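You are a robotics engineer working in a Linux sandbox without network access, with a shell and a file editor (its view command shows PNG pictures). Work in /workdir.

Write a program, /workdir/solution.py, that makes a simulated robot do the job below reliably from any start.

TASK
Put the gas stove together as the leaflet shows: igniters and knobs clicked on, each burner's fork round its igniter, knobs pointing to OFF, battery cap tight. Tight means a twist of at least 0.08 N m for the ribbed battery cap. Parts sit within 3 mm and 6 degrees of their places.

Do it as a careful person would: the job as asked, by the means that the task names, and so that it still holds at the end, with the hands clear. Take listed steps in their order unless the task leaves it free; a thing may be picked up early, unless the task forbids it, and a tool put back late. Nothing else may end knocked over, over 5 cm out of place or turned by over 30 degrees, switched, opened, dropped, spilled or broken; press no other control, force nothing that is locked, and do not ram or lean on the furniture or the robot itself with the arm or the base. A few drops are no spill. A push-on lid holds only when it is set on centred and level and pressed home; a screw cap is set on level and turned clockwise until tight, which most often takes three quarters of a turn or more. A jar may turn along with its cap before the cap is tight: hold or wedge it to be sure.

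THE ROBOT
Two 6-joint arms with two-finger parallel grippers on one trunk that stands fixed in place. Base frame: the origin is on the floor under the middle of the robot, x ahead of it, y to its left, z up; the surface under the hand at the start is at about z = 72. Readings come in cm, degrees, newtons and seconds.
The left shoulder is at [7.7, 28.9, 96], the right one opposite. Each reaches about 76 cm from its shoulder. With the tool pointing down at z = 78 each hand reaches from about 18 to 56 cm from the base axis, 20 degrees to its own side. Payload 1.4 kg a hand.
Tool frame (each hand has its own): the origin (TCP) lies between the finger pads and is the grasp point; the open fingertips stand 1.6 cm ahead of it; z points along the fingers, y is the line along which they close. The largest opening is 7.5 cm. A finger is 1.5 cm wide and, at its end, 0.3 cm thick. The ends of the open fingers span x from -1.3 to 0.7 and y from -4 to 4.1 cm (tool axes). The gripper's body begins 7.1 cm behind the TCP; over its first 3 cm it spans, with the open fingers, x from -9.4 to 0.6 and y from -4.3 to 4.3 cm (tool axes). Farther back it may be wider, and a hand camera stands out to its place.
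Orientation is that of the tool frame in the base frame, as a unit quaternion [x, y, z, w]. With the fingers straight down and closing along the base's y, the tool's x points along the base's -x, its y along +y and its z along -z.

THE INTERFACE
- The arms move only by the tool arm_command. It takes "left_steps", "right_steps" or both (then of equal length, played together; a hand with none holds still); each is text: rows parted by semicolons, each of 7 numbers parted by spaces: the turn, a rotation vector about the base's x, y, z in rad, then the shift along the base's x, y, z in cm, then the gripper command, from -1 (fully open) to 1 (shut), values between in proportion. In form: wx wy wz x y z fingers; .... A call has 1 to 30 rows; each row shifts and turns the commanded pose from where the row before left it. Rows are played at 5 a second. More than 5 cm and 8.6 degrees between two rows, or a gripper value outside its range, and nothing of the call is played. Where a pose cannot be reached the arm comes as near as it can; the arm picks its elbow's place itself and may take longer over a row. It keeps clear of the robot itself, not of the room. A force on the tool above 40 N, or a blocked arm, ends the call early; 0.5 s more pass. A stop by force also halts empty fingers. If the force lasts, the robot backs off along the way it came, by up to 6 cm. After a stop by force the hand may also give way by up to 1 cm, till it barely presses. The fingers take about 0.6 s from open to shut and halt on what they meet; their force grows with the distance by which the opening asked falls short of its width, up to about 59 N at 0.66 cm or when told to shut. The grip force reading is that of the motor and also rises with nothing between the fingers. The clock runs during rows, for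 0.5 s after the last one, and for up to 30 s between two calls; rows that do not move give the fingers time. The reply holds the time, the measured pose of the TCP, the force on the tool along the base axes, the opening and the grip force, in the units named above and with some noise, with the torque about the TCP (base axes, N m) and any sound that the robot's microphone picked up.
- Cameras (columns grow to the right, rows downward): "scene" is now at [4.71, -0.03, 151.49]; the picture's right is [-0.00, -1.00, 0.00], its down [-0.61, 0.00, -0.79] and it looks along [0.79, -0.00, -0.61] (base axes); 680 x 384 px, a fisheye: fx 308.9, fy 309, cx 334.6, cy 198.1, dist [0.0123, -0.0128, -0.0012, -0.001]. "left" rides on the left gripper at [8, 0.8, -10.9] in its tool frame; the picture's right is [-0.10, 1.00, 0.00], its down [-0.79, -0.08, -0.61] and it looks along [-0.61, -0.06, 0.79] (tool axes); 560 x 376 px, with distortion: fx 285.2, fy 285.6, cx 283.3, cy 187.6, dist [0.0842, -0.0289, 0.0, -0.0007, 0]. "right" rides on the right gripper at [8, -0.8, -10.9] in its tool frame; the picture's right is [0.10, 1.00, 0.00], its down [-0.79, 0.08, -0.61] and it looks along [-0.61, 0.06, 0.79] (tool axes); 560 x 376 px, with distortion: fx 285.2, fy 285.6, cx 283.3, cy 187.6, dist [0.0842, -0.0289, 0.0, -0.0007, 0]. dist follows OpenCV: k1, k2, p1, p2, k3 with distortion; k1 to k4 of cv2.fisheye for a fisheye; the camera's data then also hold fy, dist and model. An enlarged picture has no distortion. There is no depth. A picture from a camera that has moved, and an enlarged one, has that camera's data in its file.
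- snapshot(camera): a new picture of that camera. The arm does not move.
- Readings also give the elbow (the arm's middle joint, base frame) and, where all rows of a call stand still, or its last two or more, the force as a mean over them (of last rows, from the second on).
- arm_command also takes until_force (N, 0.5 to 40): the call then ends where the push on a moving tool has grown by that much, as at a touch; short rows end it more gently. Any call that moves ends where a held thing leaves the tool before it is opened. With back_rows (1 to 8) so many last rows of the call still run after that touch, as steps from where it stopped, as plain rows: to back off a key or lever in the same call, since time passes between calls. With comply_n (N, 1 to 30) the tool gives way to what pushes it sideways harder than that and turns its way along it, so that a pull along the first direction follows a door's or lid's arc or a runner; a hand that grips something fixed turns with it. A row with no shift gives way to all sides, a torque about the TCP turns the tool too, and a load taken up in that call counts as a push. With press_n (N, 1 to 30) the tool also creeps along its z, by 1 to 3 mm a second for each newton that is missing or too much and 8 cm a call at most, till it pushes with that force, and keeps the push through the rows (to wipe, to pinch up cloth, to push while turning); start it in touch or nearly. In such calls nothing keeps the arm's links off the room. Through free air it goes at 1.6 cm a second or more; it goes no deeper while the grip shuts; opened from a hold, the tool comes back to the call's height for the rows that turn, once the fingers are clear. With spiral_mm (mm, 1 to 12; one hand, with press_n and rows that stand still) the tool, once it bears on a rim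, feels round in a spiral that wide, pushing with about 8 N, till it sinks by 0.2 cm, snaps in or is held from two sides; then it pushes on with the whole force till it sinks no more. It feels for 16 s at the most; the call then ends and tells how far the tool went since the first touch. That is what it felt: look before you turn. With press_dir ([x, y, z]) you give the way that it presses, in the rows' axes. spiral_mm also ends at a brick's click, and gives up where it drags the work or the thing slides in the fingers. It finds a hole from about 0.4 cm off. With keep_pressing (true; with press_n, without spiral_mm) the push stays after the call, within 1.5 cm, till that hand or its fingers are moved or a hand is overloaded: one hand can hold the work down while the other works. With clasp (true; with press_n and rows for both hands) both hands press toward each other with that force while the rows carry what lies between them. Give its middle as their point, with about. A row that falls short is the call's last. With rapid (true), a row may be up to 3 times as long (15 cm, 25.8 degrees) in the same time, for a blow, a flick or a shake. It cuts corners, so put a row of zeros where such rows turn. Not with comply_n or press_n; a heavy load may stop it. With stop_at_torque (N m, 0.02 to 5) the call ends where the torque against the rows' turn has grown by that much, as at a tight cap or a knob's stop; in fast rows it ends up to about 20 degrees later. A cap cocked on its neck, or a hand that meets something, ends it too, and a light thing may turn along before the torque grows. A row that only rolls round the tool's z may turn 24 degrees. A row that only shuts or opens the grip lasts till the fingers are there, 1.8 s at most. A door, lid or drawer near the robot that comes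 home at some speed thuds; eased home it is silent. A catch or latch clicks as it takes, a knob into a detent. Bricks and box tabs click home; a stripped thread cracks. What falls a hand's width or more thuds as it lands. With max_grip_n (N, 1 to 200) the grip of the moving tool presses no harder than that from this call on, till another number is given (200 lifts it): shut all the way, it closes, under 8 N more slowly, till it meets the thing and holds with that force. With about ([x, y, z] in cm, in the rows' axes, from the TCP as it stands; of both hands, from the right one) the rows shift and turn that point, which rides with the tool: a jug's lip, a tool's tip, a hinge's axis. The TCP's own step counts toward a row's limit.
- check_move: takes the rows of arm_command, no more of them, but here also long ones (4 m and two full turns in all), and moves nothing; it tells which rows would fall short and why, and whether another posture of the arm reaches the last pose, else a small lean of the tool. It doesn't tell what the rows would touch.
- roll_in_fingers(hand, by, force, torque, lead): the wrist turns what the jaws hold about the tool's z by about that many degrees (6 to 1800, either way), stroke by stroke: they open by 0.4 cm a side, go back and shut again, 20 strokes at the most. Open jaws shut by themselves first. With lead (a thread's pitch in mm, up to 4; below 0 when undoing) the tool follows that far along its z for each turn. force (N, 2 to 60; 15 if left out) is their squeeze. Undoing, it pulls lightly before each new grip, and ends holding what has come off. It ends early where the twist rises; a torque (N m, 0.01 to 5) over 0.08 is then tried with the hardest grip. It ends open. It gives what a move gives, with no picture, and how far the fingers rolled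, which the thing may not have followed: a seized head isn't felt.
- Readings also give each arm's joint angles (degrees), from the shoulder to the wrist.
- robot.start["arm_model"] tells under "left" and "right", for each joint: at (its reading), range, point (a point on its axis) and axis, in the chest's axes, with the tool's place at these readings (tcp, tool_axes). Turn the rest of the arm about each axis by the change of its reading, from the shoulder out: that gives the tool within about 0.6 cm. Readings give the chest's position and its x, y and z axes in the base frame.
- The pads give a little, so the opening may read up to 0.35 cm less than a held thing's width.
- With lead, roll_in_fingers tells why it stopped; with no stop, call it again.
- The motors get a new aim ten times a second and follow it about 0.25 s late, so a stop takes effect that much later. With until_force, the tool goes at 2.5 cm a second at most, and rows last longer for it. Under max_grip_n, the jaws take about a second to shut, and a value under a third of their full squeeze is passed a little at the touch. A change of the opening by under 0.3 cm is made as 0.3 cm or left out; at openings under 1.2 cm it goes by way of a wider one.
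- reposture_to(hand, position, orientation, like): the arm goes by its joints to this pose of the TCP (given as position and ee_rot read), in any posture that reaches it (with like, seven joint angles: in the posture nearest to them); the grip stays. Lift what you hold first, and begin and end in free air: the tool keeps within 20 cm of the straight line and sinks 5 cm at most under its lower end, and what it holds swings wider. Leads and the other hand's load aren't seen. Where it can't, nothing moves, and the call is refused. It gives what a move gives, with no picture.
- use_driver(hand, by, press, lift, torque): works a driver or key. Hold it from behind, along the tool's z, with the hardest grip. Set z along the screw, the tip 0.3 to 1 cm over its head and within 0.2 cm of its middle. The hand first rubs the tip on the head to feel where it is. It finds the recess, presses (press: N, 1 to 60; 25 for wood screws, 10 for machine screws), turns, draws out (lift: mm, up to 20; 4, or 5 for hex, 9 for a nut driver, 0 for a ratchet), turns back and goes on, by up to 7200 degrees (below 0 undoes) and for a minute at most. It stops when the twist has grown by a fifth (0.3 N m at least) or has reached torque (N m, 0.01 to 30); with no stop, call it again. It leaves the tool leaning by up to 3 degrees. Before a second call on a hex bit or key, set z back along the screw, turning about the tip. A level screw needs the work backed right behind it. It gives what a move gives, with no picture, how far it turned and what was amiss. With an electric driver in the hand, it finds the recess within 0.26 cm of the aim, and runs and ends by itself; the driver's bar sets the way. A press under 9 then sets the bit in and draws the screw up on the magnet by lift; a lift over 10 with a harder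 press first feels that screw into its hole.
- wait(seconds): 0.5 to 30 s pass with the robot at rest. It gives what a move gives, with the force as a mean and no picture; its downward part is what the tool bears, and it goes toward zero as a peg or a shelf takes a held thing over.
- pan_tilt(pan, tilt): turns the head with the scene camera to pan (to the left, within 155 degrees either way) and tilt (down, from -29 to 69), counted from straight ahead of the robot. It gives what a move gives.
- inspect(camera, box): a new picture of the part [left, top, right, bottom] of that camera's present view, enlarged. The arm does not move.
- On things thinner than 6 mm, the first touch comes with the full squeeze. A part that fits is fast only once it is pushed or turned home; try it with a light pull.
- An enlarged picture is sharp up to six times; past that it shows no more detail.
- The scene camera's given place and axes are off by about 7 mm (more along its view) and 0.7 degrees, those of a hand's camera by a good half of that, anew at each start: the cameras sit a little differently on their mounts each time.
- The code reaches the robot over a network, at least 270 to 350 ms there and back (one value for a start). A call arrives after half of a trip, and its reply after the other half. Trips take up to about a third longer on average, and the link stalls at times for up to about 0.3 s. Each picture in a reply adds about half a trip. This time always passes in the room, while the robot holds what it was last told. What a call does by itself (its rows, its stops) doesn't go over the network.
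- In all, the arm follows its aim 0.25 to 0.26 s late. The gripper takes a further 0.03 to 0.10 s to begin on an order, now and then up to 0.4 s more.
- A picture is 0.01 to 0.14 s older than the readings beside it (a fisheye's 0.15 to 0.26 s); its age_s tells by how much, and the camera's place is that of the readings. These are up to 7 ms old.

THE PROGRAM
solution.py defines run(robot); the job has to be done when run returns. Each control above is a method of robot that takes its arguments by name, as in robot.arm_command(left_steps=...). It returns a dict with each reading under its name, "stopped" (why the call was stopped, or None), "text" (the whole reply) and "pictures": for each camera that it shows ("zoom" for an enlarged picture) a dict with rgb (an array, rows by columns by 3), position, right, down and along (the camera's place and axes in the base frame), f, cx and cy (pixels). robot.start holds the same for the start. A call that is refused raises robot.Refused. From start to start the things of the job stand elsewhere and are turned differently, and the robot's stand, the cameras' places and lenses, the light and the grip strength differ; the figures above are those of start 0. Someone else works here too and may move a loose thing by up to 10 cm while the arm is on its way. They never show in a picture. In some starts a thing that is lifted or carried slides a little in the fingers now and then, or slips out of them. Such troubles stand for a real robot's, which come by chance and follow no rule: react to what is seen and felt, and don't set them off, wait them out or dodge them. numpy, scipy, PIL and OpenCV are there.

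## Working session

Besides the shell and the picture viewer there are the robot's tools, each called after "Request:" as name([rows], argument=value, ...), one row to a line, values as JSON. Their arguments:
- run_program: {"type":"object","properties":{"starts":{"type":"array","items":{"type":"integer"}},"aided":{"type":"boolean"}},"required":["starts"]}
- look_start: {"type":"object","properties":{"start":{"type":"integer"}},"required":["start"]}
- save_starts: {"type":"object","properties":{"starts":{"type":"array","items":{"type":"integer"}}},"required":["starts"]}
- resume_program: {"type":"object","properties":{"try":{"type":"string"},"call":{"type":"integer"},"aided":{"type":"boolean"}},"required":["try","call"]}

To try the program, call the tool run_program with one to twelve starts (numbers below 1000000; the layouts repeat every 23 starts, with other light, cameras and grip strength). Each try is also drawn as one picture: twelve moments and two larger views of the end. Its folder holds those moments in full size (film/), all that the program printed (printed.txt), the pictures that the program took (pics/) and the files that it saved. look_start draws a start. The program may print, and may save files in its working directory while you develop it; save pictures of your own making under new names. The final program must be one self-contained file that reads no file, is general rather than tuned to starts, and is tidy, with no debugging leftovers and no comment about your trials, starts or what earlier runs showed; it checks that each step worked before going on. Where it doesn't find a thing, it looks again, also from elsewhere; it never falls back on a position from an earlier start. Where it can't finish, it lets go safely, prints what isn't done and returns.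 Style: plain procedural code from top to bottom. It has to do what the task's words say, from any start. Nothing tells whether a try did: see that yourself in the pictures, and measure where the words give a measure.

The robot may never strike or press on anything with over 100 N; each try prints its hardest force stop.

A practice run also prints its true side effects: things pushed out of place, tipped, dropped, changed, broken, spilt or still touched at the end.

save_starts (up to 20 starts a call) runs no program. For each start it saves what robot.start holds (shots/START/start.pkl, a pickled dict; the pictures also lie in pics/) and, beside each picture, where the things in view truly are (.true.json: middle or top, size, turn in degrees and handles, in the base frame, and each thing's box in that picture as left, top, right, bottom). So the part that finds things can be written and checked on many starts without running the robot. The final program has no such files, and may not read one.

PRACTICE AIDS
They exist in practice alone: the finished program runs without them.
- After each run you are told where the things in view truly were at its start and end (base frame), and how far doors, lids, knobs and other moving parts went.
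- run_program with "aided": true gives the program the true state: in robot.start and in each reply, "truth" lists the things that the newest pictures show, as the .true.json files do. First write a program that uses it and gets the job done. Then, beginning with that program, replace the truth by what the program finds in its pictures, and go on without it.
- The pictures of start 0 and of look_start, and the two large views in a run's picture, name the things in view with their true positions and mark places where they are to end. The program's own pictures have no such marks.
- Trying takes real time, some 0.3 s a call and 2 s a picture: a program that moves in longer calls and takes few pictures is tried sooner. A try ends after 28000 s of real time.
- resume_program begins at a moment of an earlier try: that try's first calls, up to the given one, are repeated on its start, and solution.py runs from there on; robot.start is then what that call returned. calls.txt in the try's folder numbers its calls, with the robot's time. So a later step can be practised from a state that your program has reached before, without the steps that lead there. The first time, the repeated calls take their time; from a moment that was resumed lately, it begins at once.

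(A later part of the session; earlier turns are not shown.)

View /tmp/m.png

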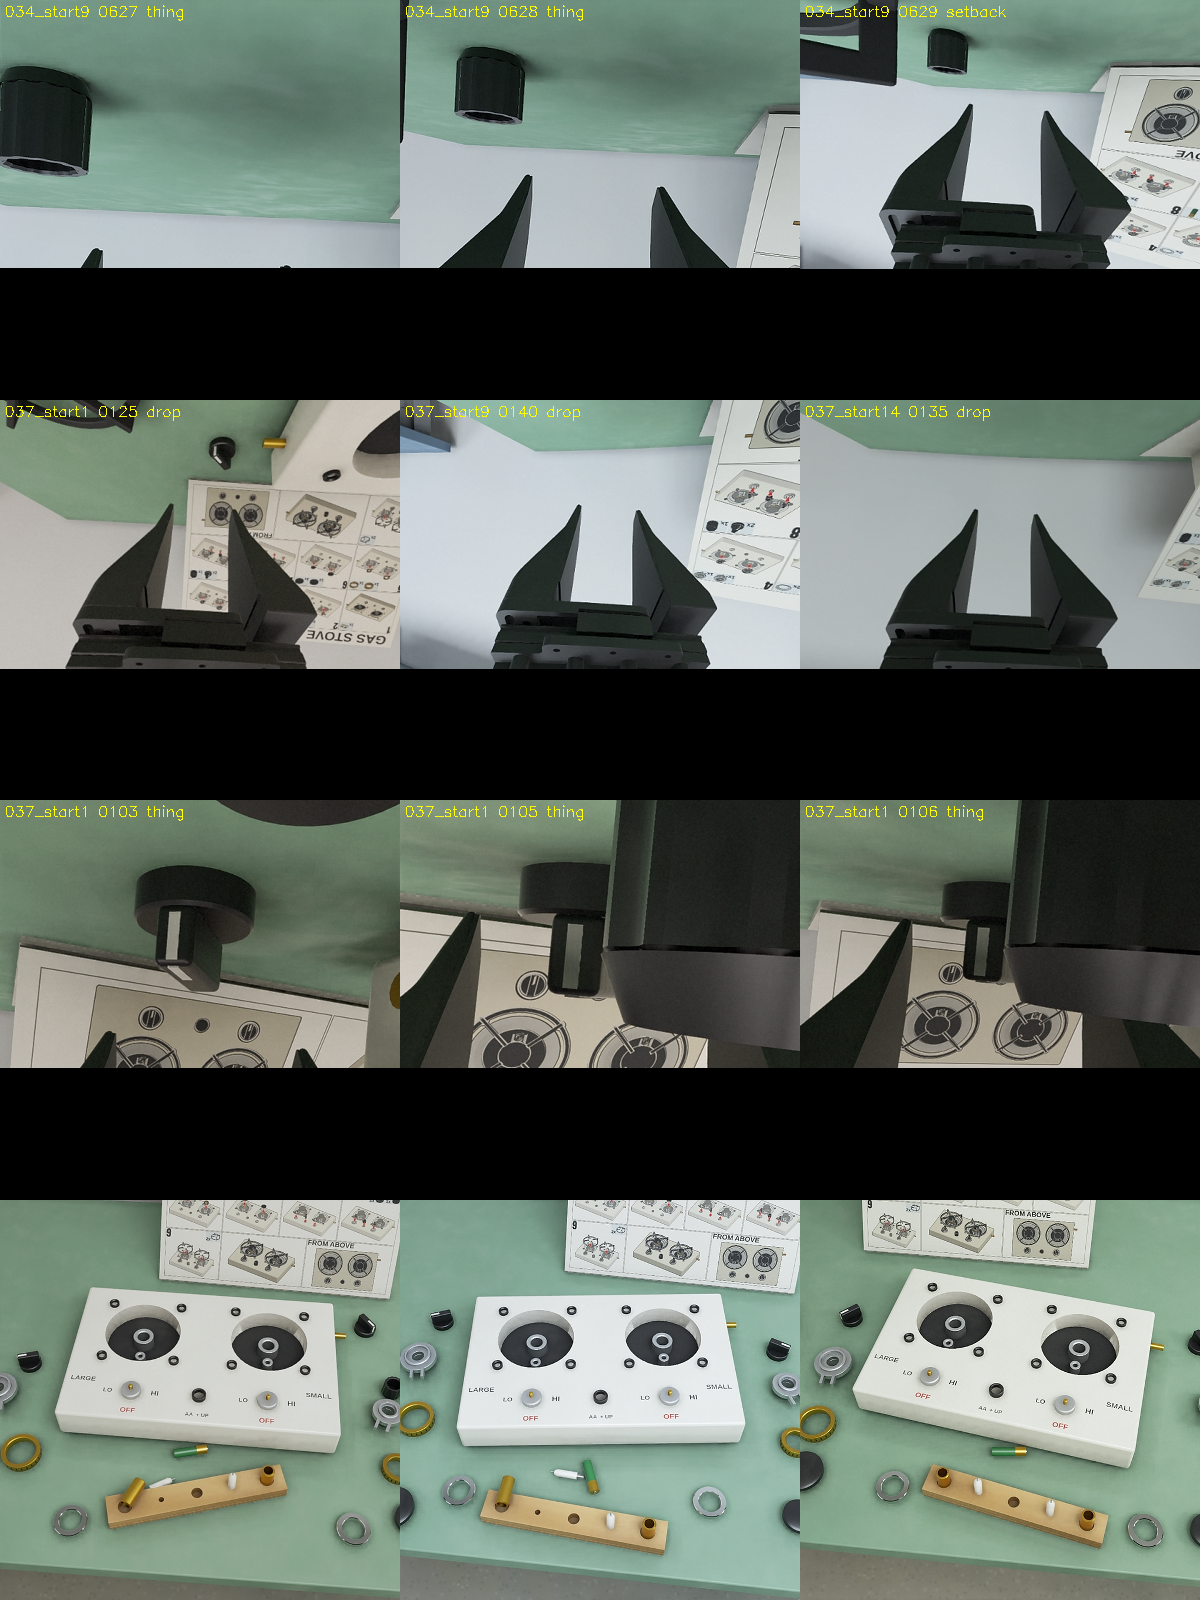

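```bash
cd /workdir; wc -l src/*; cat src/a_base.py src/b_shape.py src/c_parts.py
```

```text
   74 src/a_base.py
   88 src/b_shape.py
  162 src/c_parts.py
  141 src/d_vision.py
  177 src/e_find.py
  325 src/f_arm.py
  168 src/g_see.py
  240 src/h_plan.py
  365 src/i_handle.py
  114 src/z_run.py
 1854 total
"""Assemble the gas stove in the order of its leaflet. Lengths are in cm and angles in degrees."""
from itertools import product

import cv2
import numpy as np
from scipy.spatial.transform import Rotation

UP = np.array([0., 0., 1.])
TABLE = 72.
SIDE = {'left': 1, 'right': -1}


class Setback(Exception):
    """A step did not go as it should."""


# ---------------------------------------------------------------- frames

def turn(vector):
    return Rotation.from_rotvec(np.radians(vector)).as_matrix()


def turn_of(R):
    return np.degrees(Rotation.from_matrix(R).as_rotvec())


def frame(position=(0, 0, 0), R=np.eye(3)):
    T = np.eye(4)
    T[:3, :3], T[:3, 3] = R, position
    return T


def upright(position, yaw=0.):
    return frame(position, turn(UP * yaw))


def inverse(T):
    return frame(-T[:3, :3].T @ T[:3, 3], T[:3, :3].T)


def apply(T, points):
    return np.asarray(points, float) @ T[:3, :3].T + T[:3, 3]


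def twist(x, pivot=np.zeros(3)):
    """The motion that turns by x[:3] about the pivot and shifts by x[3:]."""
    R = turn(x[:3])
    return frame(pivot - R @ pivot + x[3:], R)


def twist_of(T, pivot=np.zeros(3)):
    return np.r_[turn_of(T[:3, :3]), apply(T, pivot) - pivot]


def yaw_of(T):
    return np.degrees(np.arctan2(T[1, 0], T[0, 0]))


def lean_of(T):
    return np.degrees(np.arccos(np.clip(T[2, 2], -1, 1)))


def wrap(angle, period=360):
    return (angle + period / 2) % period - period / 2


def length(vector):
    return np.linalg.norm(vector, axis=-1)


def spread(*deviations):
    return np.diag(np.square(np.array(deviations, float)))


# ---------------------------------------------------------------- shapes

GRAIN = .02


def raster(polygon):
    """A polygon as a bitmap, slightly shrunk so that its own edges never hide behind it."""
    polygon = np.array(polygon, float)
    corner = polygon.min(0) - .2
    cells = np.round((polygon - corner) / GRAIN).astype(np.int32)
    bitmap = np.zeros(cells.max(0)[::-1] + 10, np.uint8)
    cv2.fillPoly(bitmap, [cells], 1)
    return corner, cv2.erode(bitmap, np.ones((5, 5))) > 0


def make_shape(colour, radius, height, profile=None, plates=(), rings=(), walls=(), lines=(), period=0, axes=((0, 0),)):
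    """profile: (r, z) polygon turned about each of the axes; plates: ((a, z) polygon, half thickness, yaw, offset).
    rings (x, y, r, z, side), walls (x, y, r, z0, z1) and lines (start, end, side) are the edges that pictures show.
    A side of 1 or -1 keeps an edge only where it faces toward or away from the eye. Of a black shape
    only the outline shows, and its painted lines, whose side is None."""
    step = np.clip(radius / 14, .12, .5)
    points, tangents, sides = [], [], []
    for x, y, r, z, side in rings:
        a = np.linspace(0, 2 * np.pi, max(20, int(2 * np.pi * r / step)), endpoint=False)
        points.append(np.c_[x + r * np.cos(a), y + r * np.sin(a), z + 0 * a])
        tangents.append(np.c_[-np.sin(a), np.cos(a), 0 * a])
        sides += [side] * len(a)
    for start, end, side in lines:
        along = np.subtract(end, start)
        count = max(2, int(length(along) / step))
        points.append(start + np.outer((np.arange(count) + .5) / count, along))
        tangents.append(np.tile(along / length(along), (count, 1)))
        sides += [side] * count
    return dict(colour=colour, radius=radius, height=height, period=period, walls=walls, axes=axes,
                points=np.vstack(points), tangents=np.vstack(tangents),
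                sides=np.array([side or 0 for side in sides]), painted=np.array([side is None for side in sides]),
                profile=profile and raster(profile),
                plates=[(raster(polygon), half, turn(UP * yaw), offset) for polygon, half, yaw, offset in plates])


def lookup(bitmap, a, z):
    corner, cells = bitmap
    return cells[np.clip(((z - corner[1]) / GRAIN + .5).astype(int), 0, cells.shape[0] - 1),
                 np.clip(((a - corner[0]) / GRAIN + .5).astype(int), 0, cells.shape[1] - 1)]


def inside(shape, points):
    hit = (points[..., 2] > 0) & (points[..., 2] < shape['height']) & (length(points[..., :2]) < shape['radius'] + 2)
    near = points[hit]
    solid = np.zeros(len(near), bool)
    for axis in shape['axes'] if shape['profile'] else ():
        solid |= lookup(shape['profile'], length(near[:, :2] - axis), near[:, 2])
    for bitmap, half, R, offset in shape['plates']:
        local = near @ R
        solid |= (np.abs(local[:, 1] - offset) < half - .04) & lookup(bitmap, local[:, 0], local[:, 2])
    hit[hit] = solid
    return hit


def blocked(shape, points, eye, sense=1):
    """Whether the shape lies between the points and the eye (sense 1) or behind the points (sense -1)."""
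    rays = eye - points
    rays *= sense / length(rays)[:, None]
    steps = np.r_[np.arange(.12, 2, .1), np.arange(2, 17, .25)]
    return inside(shape, points[:, None] + steps[:, None] * rays[:, None]).any(1)


def edges(shape, eye):
    """Points and tangents of the edges that an eye sees, in the shape's frame."""
    away = (eye - shape['points'])[:, :2]
    facing = np.sum(np.cross(shape['tangents'], UP)[:, :2] * away, 1) / length(away)
    keep = (shape['sides'] == 0) | (shape['sides'] * facing > .15)
    points, tangents = [shape['points'][keep]], [shape['tangents'][keep]]
    for x, y, r, z0, z1 in shape['walls']:
        away = eye[:2] - (x, y)
        z = np.linspace(z0, z1, max(2, int((z1 - z0) / .12)) + 2)[1:-1]
        for sense in (1, -1):
            a = np.arctan2(away[1], away[0]) + sense * np.arccos(min(1, r / length(away)))
            points.append(np.c_[x + r * np.cos(a) + 0 * z, y + r * np.sin(a) + 0 * z, z])
            tangents.append(np.tile(UP, (len(z), 1)))
    points, tangents = np.vstack(points), np.vstack(tangents)
    seen = ~blocked(shape, points, eye)
    if shape['colour'] == 'black':
        painted = np.r_[shape['painted'][keep], np.zeros(len(points) - keep.sum(), bool)]
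        seen &= painted | ~blocked(shape, points, eye, -1)
    return points[seen], tangents[seen]


def centred(*items):
    return [(0, 0, *item) for item in items]


def box(a0, a1, z0, z1):
    return [(a0, z0), (a1, z0), (a1, z1), (a0, z1)]


def path(corners, side=0):
    return [(start, end, side) for start, end in zip(corners, corners[1:])]


def plate_edges(outline, half, yaw):
    lines = [line for y in (half, -half) for line in path([(a, y, z) for a, z in outline])]
    lines += [((a, -half, z), (a, half, z), 0) for a, z in outline[1:-1]]
    return [(turn(UP * yaw) @ start, turn(UP * yaw) @ end, side) for start, end, side in lines]


# The stove's frame: x to its right, y to its back, the origin on the table under its middle.
TOP, BURNER_X, BURNER_Y, PANEL_Y, FOOT = 6.2, 10., 3.72, -8.088, 5.55
IGNITER_Y = {-1: BURNER_Y - 3.76, 1: BURNER_Y - 3.165}


def stove_shape():
    rings = [(0, PANEL_Y, 1.035, TOP, 1), (0, PANEL_Y, 1.035, TOP + .74, -1)]
    walls = [(0, PANEL_Y, 1.035, TOP + .1, TOP + .64)]
    for side in (-1, 1):
        x, y = side * BURNER_X, BURNER_Y
        rings += [(x, y, 5.966, TOP, 0), (x, y, 5.966, 3.2, -1), (x, y, 1.613, 5.155, 0), (x, y, .955, 5.005, 0),
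                  (x, IGNITER_Y[side], .807, 4.765, 0), (x, IGNITER_Y[side], .34, 4.665, 0),
                  (x, PANEL_Y, 1.455, TOP + .71, -1)]
        walls.append((x, PANEL_Y, .3, TOP + .9, TOP + 1.6))
        for foot in [(x + a, y + b, .778) for a in (-FOOT, FOOT) for b in (-FOOT, FOOT)]:
            rings += [(*foot, TOP, 1), (*foot, TOP + .455, -1)]
            walls.append((*foot, TOP + .05, TOP + .4))
    rim = path([(20.39, -12, 6.1), (20.39, 12, 6.1)], -1) + path([(19, 13, 6.1), (-19, 13, 6.1)], -1)
    rim += path([(-20.39, 12, 6.1), (-20.39, -12, 6.1)], -1)
    well = [(0, 0), (9.2, 0), (9.2, TOP), (5.97, TOP), (5.97, 3.2), (1.61, 3.2), (1.61, 5.15), (1.1, 5.15), (1.1, 3), (0, 3)]
    return make_shape('light', 23, TOP, well, [(box(-20.4, 20.4, 0, TOP), 5, 0, -8)], rings, walls, rim, 360,
                      ((-BURNER_X, BURNER_Y), (BURNER_X, BURNER_Y)))


def head_shape(r):
    tip, fork = -1.36 - r, []
    for a, b in ((.625, 1.085), (-.625, -1.085)):
        fork += path([(a, .1 - r, 2.3), (a, tip, 2.3), (a, tip, 1.58), (b, tip, 1.58), (b, tip, 2.3), (b, .3 - r, 2.3)])
        fork += path([(a, tip, 2.3), (b, tip, 2.3)])
    profile = [(.93, 0), (1.5, 0), (1.5, 1.5), (r, 1.5), (r, 2.3), (r - .78, 2.3), (r - .78, 2.68), (r - .88, 2.8),
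               (r - 1.165, 2.8), (r - 1.165, 2.3), (.93, 2.3)]
    rings = centred((r, 2.3, 0), (r, 1.5, 1), (1.5, 0, 1), (r - 1.165, 2.8, 0), (.93, 2.3, 0), (r - .78, 2.3, 1))
    return make_shape('light', r, 2.8, profile, [(box(r - .3, -tip, 1.58, 2.3), .23, -90, y) for y in (.855, -.855)],
                      rings, centred((r, 1.5, 2.3), (1.5, 0, 1.5)), fork, 360)


def flame_ring_shape(r):
    return make_shape('brass', r, 1.3, box(r - .57, r, 0, 1.3), walls=centred((r, 0, 1.26)),
                      rings=centred((r - .04, 1.3, -1), (r, 1.26, 1), (r, 0, 1), (r - .56, 1.3, 1), (r - .57, 0, -1)))


def cap_shape(r):
    return make_shape('black', r, 1.5, [(0, 0), (r - .9, 0), (r - .9, .5), (r, .5), (r, 1.25), (0, 1.5)],
                      rings=centred((r, 1.25, 0), (r, .5, 0)), walls=centred((r, .5, 1.25)))


def knob_shape():
    fin = [(-1.59, .92), (-1.59, 2.6), (1.59, 2.6), (1.59, .92)]
    pointer = path([(.17, -1.5, 2.61), (.17, -.14, 2.61), (-.17, -.14, 2.61), (-.17, -1.5, 2.61)], None)
    pointer += [((x, -1.62, 1.2), (x, -1.62, 2.45), None) for x in (.17, -.17)]
    return make_shape('black', 1.785, 2.6, box(0, 1.785, 0, .92), [(box(-1.59, 1.59, .5, 2.6), .45, 90, 0)],
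                      centred((1.785, 0, 0), (1.785, .92, 0)), centred((1.785, 0, .92)),
                      plate_edges(fin, .45, 90) + pointer, 360)


def support_shape():
    prong = [(8.24, 2.38), (8.24, 4.9), (2.22, 4.9), (2.22, 4.07), (7.21, 4.07), (7.21, 2.38)]
    yaws = (45, 135, 225, 315)
    plates = [(outline, half, yaw, 0) for yaw in yaws for outline, half in ((prong, .284), (box(7.52, 8.18, 0, 2), .33))]
    return make_shape('black', 8.27, 4.9, box(7.37, 8.274, 1.75, 2.38), plates,
                      centred(*[(r, z, 0) for r in (7.37, 8.274) for z in (1.75, 2.38)]),
                      [(x, y, .39, .3, 1.75) for x in (-FOOT, FOOT) for y in (-FOOT, FOOT)],
                      [line for yaw in yaws for line in plate_edges(prong, .284, yaw)], 90)


def fingers_shape(opening):
    outline = [(-4.32, .167, -2.54), (-.84, 0, 1.48), (.47, 0, 1.56), (.47, .29, 1.56), (.47, .77, -1.1), (.47, 1.59, -3.04)]
    return make_shape('light', 1, 0, lines=[line for side in (1, -1) for line in
                                            path([(x, side * (opening / 2 + y), z) for x, y, z in outline])])


RACK_CORNERS = [(-12.5, -2), (12.5, -2), (12.5, 2), (-12.5, 2), (-12.5, -2)]
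SHAPES = {
    'stove': stove_shape(),
    'rack': make_shape('brass', 11, 2, plates=[(box(-12.5, 12.5, 0, 2), 2, 0, 0)], period=180,
                       lines=path([(*c, 1.97) for c in RACK_CORNERS]) + path([(*c, 0) for c in RACK_CORNERS], 1)),
    'igniter': make_shape('light', .5, 4.8, [(0, 0), (.3, 0), (.3, 1.03), (.5, 1.03), (.5, 3.9), (.3, 4.3), (.1, 4.3),
                                             (.1, 4.8), (0, 4.8)],
                          rings=centred((.17, .03, 1), (.518, 1.03, 1), (.3, 4.345, 0), (.1, 4.83, -1)),
                          walls=centred((.3, .25, 1.03), (.518, 1.03, 3.9), (.1, 4.4, 4.8))),
    'mixer tube': make_shape('brass', .9, 4, box(.66, .9, 0, 4), walls=centred((.9, .1, 3.9)),
                             rings=centred((.88, 3.97, -1), (.66, 4, 0), (.9, .1, 1))),
    'battery': make_shape('brass', .7, 5, box(0, .7, 0, 4.85), walls=centred((.7, 0, 4.85)),
                          rings=centred((.7, 4.85, 0), (.7, 3.2, 1), (.7, 0, 1))),
    'drip ring': make_shape('light', 6.8, 1.8, [(4.58, 0), (5.9, 0), (5.9, 1.1), (6.8, 1.1), (6.8, 1.8), (6.48, 1.8), (4.58, .3)],
                            rings=centred((4.58, 0, -1), (4.58, .29, 0), (5.68, 1.15, -1), (6.79, 1.8, 0), (6.79, 1.09, 1))),
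    'large burner head': head_shape(2.893), 'small burner head': head_shape(2.293),
    'large flame ring': flame_ring_shape(2.846), 'small flame ring': flame_ring_shape(2.246),
    'large burner cap': cap_shape(2.925), 'small burner cap': cap_shape(2.325),
    'bezel': make_shape('light', 2.3, .8, [(1.51, 0), (2.28, 0), (2.28, .72), (2.2, .8), (1.59, .8), (1.51, .72)],
                        rings=centred((2.2, .8, 0), (2.28, .72, 1), (2.28, 0, 1), (1.59, .8, 0), (1.51, .72, -1), (1.51, 0, -1))),
    'knob': knob_shape(),
    'battery cap': make_shape('black', 1.5, 2.6, [(0, 0), (1.5, 0), (1.5, 2.14), (1.31, 2.6), (0, 2.6)],
                              rings=centred((1.5, 0, 0), (1.5, 2.14, 0), (1.31, 2.6, 0)), walls=centred((1.5, 0, 2.14))),
    'pan support': support_shape(),
}
ON_TABLE = ['rack', 'battery cap', *2 * ['drip ring', 'bezel', 'knob', 'pan support'],
            *[size + part for size in ('large ', 'small ') for part in ('burner head', 'flame ring', 'burner cap')]]
IN_RACK = [('mixer tube', (-10, 0, .6)), ('igniter', (-5, 0, 1)), ('battery', (0, 0, .6)), ('igniter', (5, 0, 1)),
           ('mixer tube', (10, 0, .6))]
# Convex pieces of a finger: x, z, and how far its inner and outer faces lie from the jaw's plane.
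FINGER_PIECES = [[(-.86, 1.5, 0, .32), (.48, 1.58, 0, .32), (.48, -1.1, 0, .8), (-4.4, -2.5, .1, 1.9), (.48, -3, 0, 1.65)],
                 [(-4.4, -2.5, .1, 1.9), (.48, -3, 0, 1.65), (-9.9, -4, 0, 2.9), (-9.9, -8, 0, 2.9), (.6, -8, 0, 2.6)],
                 [(x, z, -4, .6) for x in (-9.4, .6) for z in (-6.3, -9)]]


def handling(width, tip, rims=(), hover=1., weight=.3, grip=25, push=0, aim=.07, stop=0., steep=60, play=2.2, rests=False):
    """How a part is handled. tip: the fingertips' height over its bottom; rims: how high over its seat it meets a rim,
    and how low it must then get; hover: how high it must be to clear what it goes over; push: the force for a click;
    aim: the miss allowed; stop: how high over its seat it is let go; steep: the tool's greatest tilt;
    play: how much wider the fingers open; rests: whether the fingertips come to rest on something before they shut."""
    return dict(width=width, tip=tip, rims=rims, hover=hover, weight=weight, grip=grip, push=push, aim=aim, stop=stop,
                steep=steep, play=play, rests=rests or not tip)


HANDLING = {
    'igniter': handling(1., 1.9, [(.97, .55)], 3., .05, 45, 16, .05),
    'mixer tube': handling(1.8, 2.3, [(1.95, 1.5)], 3.8, .15),
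    'drip ring': handling(.8, .5, [(1.1, .9)], 4.8, 1.8, 200, aim=.1, stop=.6, steep=0, play=1.1),
    'large burner head': handling(5.79, 0, [(2.05, 1.6)], 3.9, .8),
    'small burner head': handling(4.59, 0, [(2.05, 1.6)], 3.9, .5),
    'large flame ring': handling(5.69, 0, [(.5, .25)], 2.4, .7),
    'small flame ring': handling(4.49, 0, [(.5, .25)], 2.4, .5),
    'large burner cap': handling(5.85, 0, [(.5, .75)], 2.4, .7, stop=.3),
    'small burner cap': handling(4.65, 0, [(.5, .75)], 2.4, .5, stop=.3),
    'bezel': handling(4.56, 0, [(.71, .35)], 2.9, .1),
    'battery': handling(1.4, 3.4, [(3.75, 3.3)], 5.6, .25, 45, stop=.7),
    'knob': handling(1., 1.13, [(.8, .46)], 2.7, .15, 45, 16, steep=30, play=1.4, rests=True),
    'battery cap': handling(3., 1., [(2., 1.6), (.65, .95)], 3.8, .1, 15, stop=.65, steep=35),
    'pan support': handling(.57, 3.8, [(.45, .23)], 3., 4.4, 200, aim=.1),
}
# How parts are gripped that are only brought nearer.
FETCHING = {kind: part for kind, part in HANDLING.items() if not part['tip'] or kind == 'pan support'}
FETCHING.update({'knob': handling(3.57, 0, weight=.15, play=1.6), 'battery cap': handling(3., 1.4, weight=.1, grip=15)})


def seat_of(kind, side):
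    """Where a part belongs in the stove's frame, on its left (side -1) or right (side 1)."""
    x = side * BURNER_X
    places = {'igniter': (x, IGNITER_Y.get(side), 3.8), 'tube': (x, BURNER_Y, 3.2), 'drip ring': (x, BURNER_Y, 5.1),
              'head': (x, BURNER_Y, 5.16), 'flame ring': (x, BURNER_Y, 7.46), 'burner cap': (x, BURNER_Y, 8.26),
              'bezel': (x, PANEL_Y, TOP), 'knob': (x, PANEL_Y, 7.1), 'battery': (0, PANEL_Y, 3.19),
              'battery cap': (0, PANEL_Y, TOP), 'support': (x, BURNER_Y, TOP)}
    return next(frame(place) for name, place in places.items() if kind.endswith(name))
```

```bash
cd /workdir; cat src/d_vision.py src/e_find.py
```

```text
# ---------------------------------------------------------------- pictures

def read_picture(data):
    R = Rotation.from_matrix(np.column_stack([data['right'], data['down'], data['along']])).as_matrix()
    rgb = np.asarray(data['rgb'], np.float32)
    return dict(pose=frame(data['position'], R), focus=np.array([data['f'], data.get('fy', data['f'])]),
                middle=np.array([data['cx'], data['cy']]), dist=data.get('dist'), model=data.get('model'),
                rgb=cv2.GaussianBlur(rgb, (0, 0), .8), size=np.array(rgb.shape[1::-1]),
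                raw=np.asarray(data['rgb'], np.uint8),  # dev
                hidden=np.zeros(rgb.shape[:2], np.uint8))


def lens(picture, points):
    """Pixels of points given in the camera's frame."""
    xy = points[..., :2] / np.maximum(points[..., 2:], 1e-2)
    r2, k = np.sum(xy * xy, -1, keepdims=True), picture['dist']
    if picture['model'] == 'fisheye':
        r = np.sqrt(r2) + 1e-9
        t2 = np.arctan(r) ** 2
        xy = xy * np.sqrt(t2) * (1 + t2 * (k[0] + t2 * (k[1] + t2 * (k[2] + t2 * k[3])))) / r
    elif picture['model'] == 'radial':
        r2, p = np.minimum(r2, 2.2), np.array([k[3], k[2]])
        xy = xy * (1 + r2 * (k[0] + r2 * (k[1] + r2 * k[4])) + 2 * np.clip(xy @ p, -.01, .01)[..., None]) + r2 * p
    return xy * picture['focus'] + picture['middle']


def project(picture, points):
    return lens(picture, apply(inverse(picture['pose']), points))


def in_view(picture, pixels):
    cell = np.clip(pixels + .5, 0, picture['size'] - 1).astype(int)
    within = ((pixels > 3) & (pixels < picture['size'] - 4)).all(-1)
    return within & (picture['hidden'][cell[..., 1], cell[..., 0]] == 0)


def normals(picture, points, tangents):
    pixels = project(picture, points)
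    along = project(picture, points + .01 * tangents) - pixels
    return pixels, along[:, ::-1] * (-1, 1) / (length(along)[:, None] + 1e-12)


def direction_of(across):
    return np.round(np.arctan2(across[:, 1], across[:, 0]) / (np.pi / 8)).astype(int) % 8


def edge_maps(picture, blur):
    """How strongly each pixel lies on an edge, for eight directions of the edge's normal."""
    if 'edges' not in picture:
        gx, gy = (cv2.Sobel(picture['rgb'], cv2.CV_32F, *order) / 8 for order in ((1, 0), (0, 1)))
        xx, xy, yy = (gx * gx).sum(2), (gx * gy).sum(2), (gy * gy).sum(2)
        strength, angle = np.sqrt(xx + yy), np.arctan2(2 * xy, xx - yy) / 2
        strength = strength / (strength + 10)
        picture['edges'] = [np.where(picture['hidden'], .06, strength * np.cos(angle - k * np.pi / 8) ** 8)
                            .astype(np.float32) for k in range(8)]
    grow = np.ones((2 * int(blur / 2 + .5) + 1,) * 2)
    return np.array([cv2.GaussianBlur(cv2.dilate(layer, grow), (0, 0), blur * .7) for layer in picture['edges']])


def find_edges(picture, pixels, across, reach):
    """Along each normal, the offset of the best edge within reach, and whether there is one."""
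    offsets = np.arange(-reach - 1, reach + 1.01, .5)
    line = (pixels[:, None] + offsets[:, None] * across[:, None]).astype(np.float32)
    colours = cv2.remap(picture['rgb'], line[..., 0], line[..., 1], cv2.INTER_CUBIC, borderMode=cv2.BORDER_REPLICATE)
    slope = length(colours[:, 2:] - colours[:, :-2])
    before, here, after = slope[:, :-2], slope[:, 1:-1], slope[:, 2:]
    offsets = offsets[2:-2]
    merit = np.where((here > before) & (here >= after), here * np.exp(-.5 * (offsets / (.6 * reach)) ** 2), 0)
    best = np.arange(len(pixels)), merit.argmax(1)
    fine = .25 * (before - after)[best] / np.minimum((before - 2 * here + after)[best], -1e-6)
    return offsets[best[1]] + np.clip(fine, -.5, .5), (merit[best] > 2.5) & in_view(picture, pixels)


def visible_edges(picture, shape, T, others):
    eye = picture['pose'][:3, 3]
    points, tangents = edges(shape, apply(inverse(T), eye))
    points, tangents = apply(T, points), tangents @ T[:3, :3].T
    seen = apply(inverse(picture['pose']), points)[:, 2] > 3
    for other, place in others:
        seen &= ~blocked(other, apply(inverse(place), points), apply(inverse(place), eye))
    return points[seen], tangents[seen]


def search_pose(picture, points, tangents, doubt, pivot):
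    """The motion, drawn from the doubt and narrowed in rounds, that best lays the points on the picture's edges."""
    random = np.random.default_rng(0)
    pixels, across = normals(picture, points, tangents)
    keep = np.flatnonzero((np.abs(pixels - picture['size'] / 2) < picture['size'] * .6).all(1))
    if len(keep) < 12:
        return np.zeros(6)
    keep = random.permutation(keep)[:220]
    layer = direction_of(across[keep])
    root, weight, view = np.linalg.cholesky(doubt).T, np.linalg.inv(doubt), inverse(picture['pose'])
    tries, blur, scale = random.normal(size=(2000, 6)) @ root * 1.2, None, .4
    tries[0] = 0
    while True:
        moved = (points[keep] - pivot) @ turn(tries[:, :3]).transpose(0, 2, 1) + (pivot + tries[:, None, 3:])
        where = lens(picture, apply(view, moved))
        blur = np.clip(np.median(length(where - pixels[keep])) / 5, 2.5, 12) if blur is None else blur * .6
        cell = np.clip(where + .5, 0, picture['size'] - 1).astype(int)
        score = edge_maps(picture, blur)[layer, cell[..., 1], cell[..., 0]]
        score = np.where((np.abs(cell - where) < 1).all(-1), score, .06).mean(1)
        best = tries[np.argsort(.002 * np.sum(tries @ weight * tries, 1) - score)[:20]]
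        if blur < 1.6:
            return best[0]
        tries = np.vstack([best, np.repeat(best, 45, 0) + random.normal(size=(900, 6)) @ root * scale])
        scale *= .5


def fit_pose(picture, shape, T, doubt, others=(), pivot=None, search=True):
    """Fit a shape's pose to the picture, from T with the given covariance of twists about the pivot.
    Gives the pose, the share of its edges that the picture confirms, and the doubt that is left."""
    pivot = apply(T, UP * shape['height'] / 2) if pivot is None else pivot
    x, start = np.zeros(6), T
    if search:
        x = search_pose(picture, *visible_edges(picture, shape, T, others), doubt, pivot)
    zoom = np.clip(picture['focus'][0] / 600, 1, 1.6)
    # Blur and shading shift an outline slightly, so its size tells the distance only roughly.
    depth = np.r_[0, 0, 0, pivot - picture['pose'][:3, 3]] * .025 / max(shape['radius'], shape['height'] / 2)
    for reach in np.array([5, 3.5, 2.5, 2.5]) * zoom:
        T = twist(x, pivot) @ start
        if reach > 3 * zoom:
            points, tangents = visible_edges(picture, shape, T, others)
            points, tangents = apply(start @ inverse(T), points), tangents @ T[:3, :3] @ start[:3, :3].T
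        if len(points) < 12:
            return start, 0., doubt
        pixels, across = normals(picture, apply(twist(x, pivot), points), tangents @ turn(x[:3]).T)
        offsets, found = find_edges(picture, pixels, across, reach)
        goal = pixels + offsets[:, None] * across
        for _ in range(3):
            misses = [np.sum((project(picture, apply(twist(x + dx, pivot), points)) - goal) * across, 1)[found]
                      for dx in np.vstack([np.zeros(6), 1e-3 * np.eye(6)])]
            slopes = (np.array(misses[1:]) - misses[0]) / 1e-3
            trust = 1 / (1 + (misses[0] / (.25 * reach)) ** 2) / zoom ** 2
            information = slopes * trust @ slopes.T
            evidence = information @ x - slopes @ (trust * misses[0])
            x = np.linalg.solve(information + np.linalg.inv(doubt + np.outer(depth, depth)), evidence)
    share = np.sum(np.abs(misses[0]) < .8 * zoom) / max(in_view(picture, pixels).sum(), 25)
    x = doubt @ np.linalg.solve(doubt + np.outer(depth, depth), x)
    information = np.linalg.solve(np.eye(6) + information @ np.outer(depth, depth), information)
    return twist(x, pivot) @ start, share, np.linalg.inv(information + np.linalg.inv(doubt))
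# ---------------------------------------------------------------- finding things

def colours(picture):
    """How far each pixel looks like the table, and like light, black and brass things, judged against the table's
    own colour. What is dark and has the table's tint may be a shadow or a black thing."""
    if 'colours' not in picture:
        rgb = picture['rgb'] + 2
        green = (rgb[..., 1] > 1.1 * rgb[..., 0]) & (rgb[..., 1] > 1.05 * rgb[..., 2])
        red, light, blue = np.log(rgb / np.median(rgb[green] if green.any() else rgb[0], 0)).transpose(2, 0, 1)
        dark, tinted = light < -.8, red - light > .11
        brass = tinted & (blue - red < -.55)
        picture['colours'] = dict(table=~tinted * np.where(dark, .6, 1), black=(dark & ~brass) * np.where(tinted, 1, .7),
                                  brass=brass, light=tinted & ~dark & ~brass)
    return picture['colours']


def share_of(picture, colour, points):
    """The share of the points that show a colour; a point out of sight counts as a third."""
    pixels = project(picture, points)
    cell = np.clip(pixels + .5, 0, picture['size'] - 1).astype(int)
    return np.where(in_view(picture, pixels), colours(picture)[colour][cell[..., 1], cell[..., 0]], .33).mean(-1)


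def samples(shape):
    """Points that show a shape's colour from above, and points in the air around it."""
    if 'body' not in shape:
        reach = shape['radius'] + 1.4
        points = np.random.default_rng(0).uniform((-reach, -reach, 0), (reach, reach, shape['height']), (60000, 3))
        solid = inside(shape, points)
        upper = ~inside(shape, points + UP * .2) & (points[:, 2] > .4 * shape['height'])
        shape['body'] = points[solid & (upper | (shape['colour'] == 'black'))][:70]
        beside = [inside(shape, points + .7 * np.array([np.cos(a), np.sin(a), 0])) for a in np.arange(8) * np.pi / 4]
        shape['air'] = points[~solid & np.any(beside, 0)][:200]
    return shape['body'], shape['air']


def likeness(picture, kind, places, yaw):
    """From -1 to 1, how well the colours at these nearby places match a thing of this kind."""
    shape, R = SHAPES[kind], turn(UP * yaw)
    body, air = samples(shape)
    eye = (picture['pose'][:3, 3] - places.mean(0)) @ R
    air = air[~blocked(shape, air, eye) & ~blocked(shape, air, eye, -1)]
    body, air = (places[:, None] + points @ R.T for points in (body, air))
    around = share_of(picture, 'table', air) - share_of(picture, shape['colour'], air)
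    return share_of(picture, shape['colour'], body) + (around - 1) / 2


def table_grid(middle, reach, step):
    x, y = np.meshgrid(np.arange(-reach, reach, step), np.arange(-reach, reach, step))
    return np.c_[middle[0] + x.ravel(), middle[1] + y.ravel(), np.full(x.size, TABLE)]


def hide(picture, points, margin):
    """Leave out the part of a picture that lies within these points' outline."""
    points = apply(inverse(picture['pose']), points)
    if (points[:, 2] > 1).sum() > 2:
        hull = cv2.convexHull(np.clip(lens(picture, points[points[:, 2] > 1]), -9000, 9000).astype(np.int32))
        cv2.fillPoly(picture['hidden'], [hull], 1)
        cv2.polylines(picture['hidden'], [hull], True, 1, 2 * margin)
        picture.pop('edges', None)


def pointer_merit(picture, T):
    """Below zero unless a knob's fin is plainly brighter on the side where its pointer should be."""
    line = np.array([(0, y, 2.6) for y in (-1.3, -.9, -.5, .5, .9, 1.3)])
    cell = np.clip(project(picture, apply(T, line)) + .5, 0, picture['size'] - 1).astype(int)
    brightness = picture['rgb'][cell[:, 1], cell[:, 0], 1]
    return np.clip(np.log((brightness[:3].mean() + 5) / (brightness[3:].mean() + 5)) - 1.2, -1, .1)


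def find_fin(picture, T):
    """A knob's pose, turned so that its fin lies on the picture's edges and its pointer on a bright line."""
    poses, merits, maps = [T @ upright((0, 0, 0), yaw) for yaw in range(0, 360, 8)], [], edge_maps(picture, 2)
    for pose in poses:
        pixels, across = normals(picture, *visible_edges(picture, SHAPES['knob'], pose, ()))
        cell = np.clip(pixels + .5, 0, picture['size'] - 1).astype(int)
        merits.append(maps[direction_of(across), cell[:, 1], cell[:, 0]].mean() + pointer_merit(picture, pose) / 8)
    return poses[np.argmax(merits)]


def find_fork(picture, kind, T):
    """A burner head's pose, turned so that its fork lies on the picture's edges and on a light colour."""
    along, maps = -SHAPES[kind]['radius'] - np.linspace(.15, 1.3, 6), edge_maps(picture, 1.5)
    prongs, gaps, sides = ([(x, y, 2.3) for x in across for y in along]
                           for across in ((-.85, .85), (-1.6, 0, 1.6), (-1.08, -.62, .62, 1.08)))
    poses, merits = [T @ upright((0, 0, 0), yaw) for yaw in range(0, 360, 3)], []
    for pose in poses:
        pixels, across = normals(picture, apply(pose, sides), pose[:3, 1])
        cell = np.clip(pixels + .5, 0, picture['size'] - 1).astype(int)
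        light = share_of(picture, 'light', apply(pose, prongs)) - share_of(picture, 'light', apply(pose, gaps)) / 2
        merits.append(maps[direction_of(across), cell[:, 1], cell[:, 0]].mean() + light / 2)
    return poses[np.argmax(merits)]


def find_prongs(picture, T):
    """A pan support's pose, turned so that its prongs lie on black."""
    prongs = [(x * a, y * a, 4.5) for a in np.linspace(1.8, 4.8, 9) for x in (-1, 1) for y in (-1, 1)]
    return max((T @ upright((0, 0, 0), yaw) for yaw in sorted(range(-45, 45, 3), key=abs)),
               key=lambda pose: share_of(picture, 'black', apply(pose, prongs)))


def fit_thing(picture, kind, T, doubt, others=()):
    """As fit_pose, for a loose thing whose fork, prongs or pointer may lie another way than T has it."""
    fit = fit_pose(picture, SHAPES[kind], T, doubt, others)
    if kind.endswith(('head', 'support', 'knob')) and fit[1] > 0:
        turned = (find_fin(picture, fit[0]) if kind == 'knob' else
                  find_fork(picture, kind, fit[0]) if kind.endswith('head') else find_prongs(picture, fit[0]))
        if abs(wrap(yaw_of(turned) - yaw_of(fit[0]))) > 5:
            again = fit_pose(picture, SHAPES[kind], upright((*turned[:2, 3], T[2, 3]), yaw_of(turned)),
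                             doubt / 4 + spread(0, 0, 3, 0, 0, 0), others)
            return max(again, fit, key=lambda fit: fit[1] + pointer_merit(picture, fit[0])) if kind == 'knob' else again
    return fit


def refine(picture, kind, place, yaw):
    """The merit and the pose of a thing that stands near a place."""
    T, share, _ = fit_thing(picture, kind, upright(place, yaw), spread(.2, .2, 15, .4, .4, .1))
    return share + likeness(picture, kind, T[None, :3, 3], yaw_of(T))[0] + (kind == 'knob') * pointer_merit(picture, T), T


def sightings(picture, kind, grid, count):
    """Likely poses of things of a kind on the table, each with its merit."""
    shape, found = SHAPES[kind], []
    step = {'rack': 6, 'pan support': 15}.get(kind, 30)
    for yaw in np.arange(0, 180 if kind == 'knob' else shape['period'] or 1, step):
        body, air = (points @ turn(UP * yaw).T for points in samples(shape))
        places = grid[share_of(picture, shape['colour'], grid[:, None] + body[:3]) > .3]
        places = places[share_of(picture, shape['colour'], places[:, None] + body[:12]) > .5]
        places = places[share_of(picture, 'table', places[:, None] + air[:30]) > .15]
        cells = np.round(places[:, :2] / (.14 * (picture['pose'][2, 3] - TABLE))) @ (1, 1000)
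        for cell in np.unique(cells):
            near = places[cells == cell]
            found += [(merit, place, yaw) for merit, place in zip(likeness(picture, kind, near, yaw), near) if merit > .4]
    chosen = []
    for merit, place, yaw in sorted(found, key=lambda item: -item[0]):
        if len(chosen) < count and all(length(place - other[:3, 3]) > shape['radius'] + 1.5 for _, other in chosen):
            chosen.append(refine(picture, kind, place, yaw))
    return chosen


def find_things(pictures, wanted, grid):
    """Poses of the wanted kinds (a list, with repeats) among the grid's places. Big things are found first
    and then left out of the pictures, so that no piece of them passes for a small thing."""
    things, wanted = [], list(wanted)
    for least, most in ((4, 99), (2, 4), (0, 2)):
        kinds = {kind for kind in wanted if least < SHAPES[kind]['radius'] <= most}
        found = []
        for picture in pictures:
            places = grid[in_view(picture, project(picture, grid))]
            found += [(merit, kind, T) for kind in kinds
                      for merit, T in sightings(picture, kind, places, wanted.count(kind) + 1 + (most < 5))]
        for merit, kind, T in sorted(found, key=lambda item: -item[0]):
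            free = all(length(T[:3, 3] - thing['pose'][:3, 3]) > 2.5 for thing in things)
            note('sighting', kind, merit, T[:3, 3], yaw_of(T), free and kind in wanted, level=2)  # dev
            if merit > 1.1 and kind in wanted and free:
                wanted.remove(kind)
                things.append(dict(kind=kind, pose=T))
                for picture in pictures:
                    hide(picture, apply(T, SHAPES[kind]['points']), 1)
    return things


def find_stove(picture):
    """The stove's rough pose: a light top with two dark wells, and free table in front and at the sides."""
    top = [(x, y, TOP) for x in (-18.5, 0, 18.5) for y in (-11.5, -4, 3.7, 11.5)] + [(x, -4, TOP) for x in (-10, 10)]
    floor = [(x + a, BURNER_Y + b, 3.2) for x in (-10, 10) for a, b in ((-3, 1), (3, 1), (-2, 3.5), (2, 3.5))]
    around = [(x, y, TOP) for x in (-22.5, 22.5) for y in (-8, 0, 10)] + [(x, -14.5, 0) for x in (-18, -14, 14, 18)]
    grid, best = table_grid((50, 0), 80, 1.), (.5, None)
    grid = grid[share_of(picture, 'light', grid[:, None] + np.array(top)[5:7]) > .4]
    for yaw in range(-150, -29, 5):
        merit = sum(share_of(picture, colour, grid[:, None] + np.array(points) @ turn(UP * yaw).T)
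                    for colour, points in (('light', top), ('black', floor), ('table', around))) / 3
        if len(grid) and merit.max() > best[0]:
            best = merit.max(), upright(grid[merit > merit.max() - .01].mean(0), yaw)
    return best[1]
```

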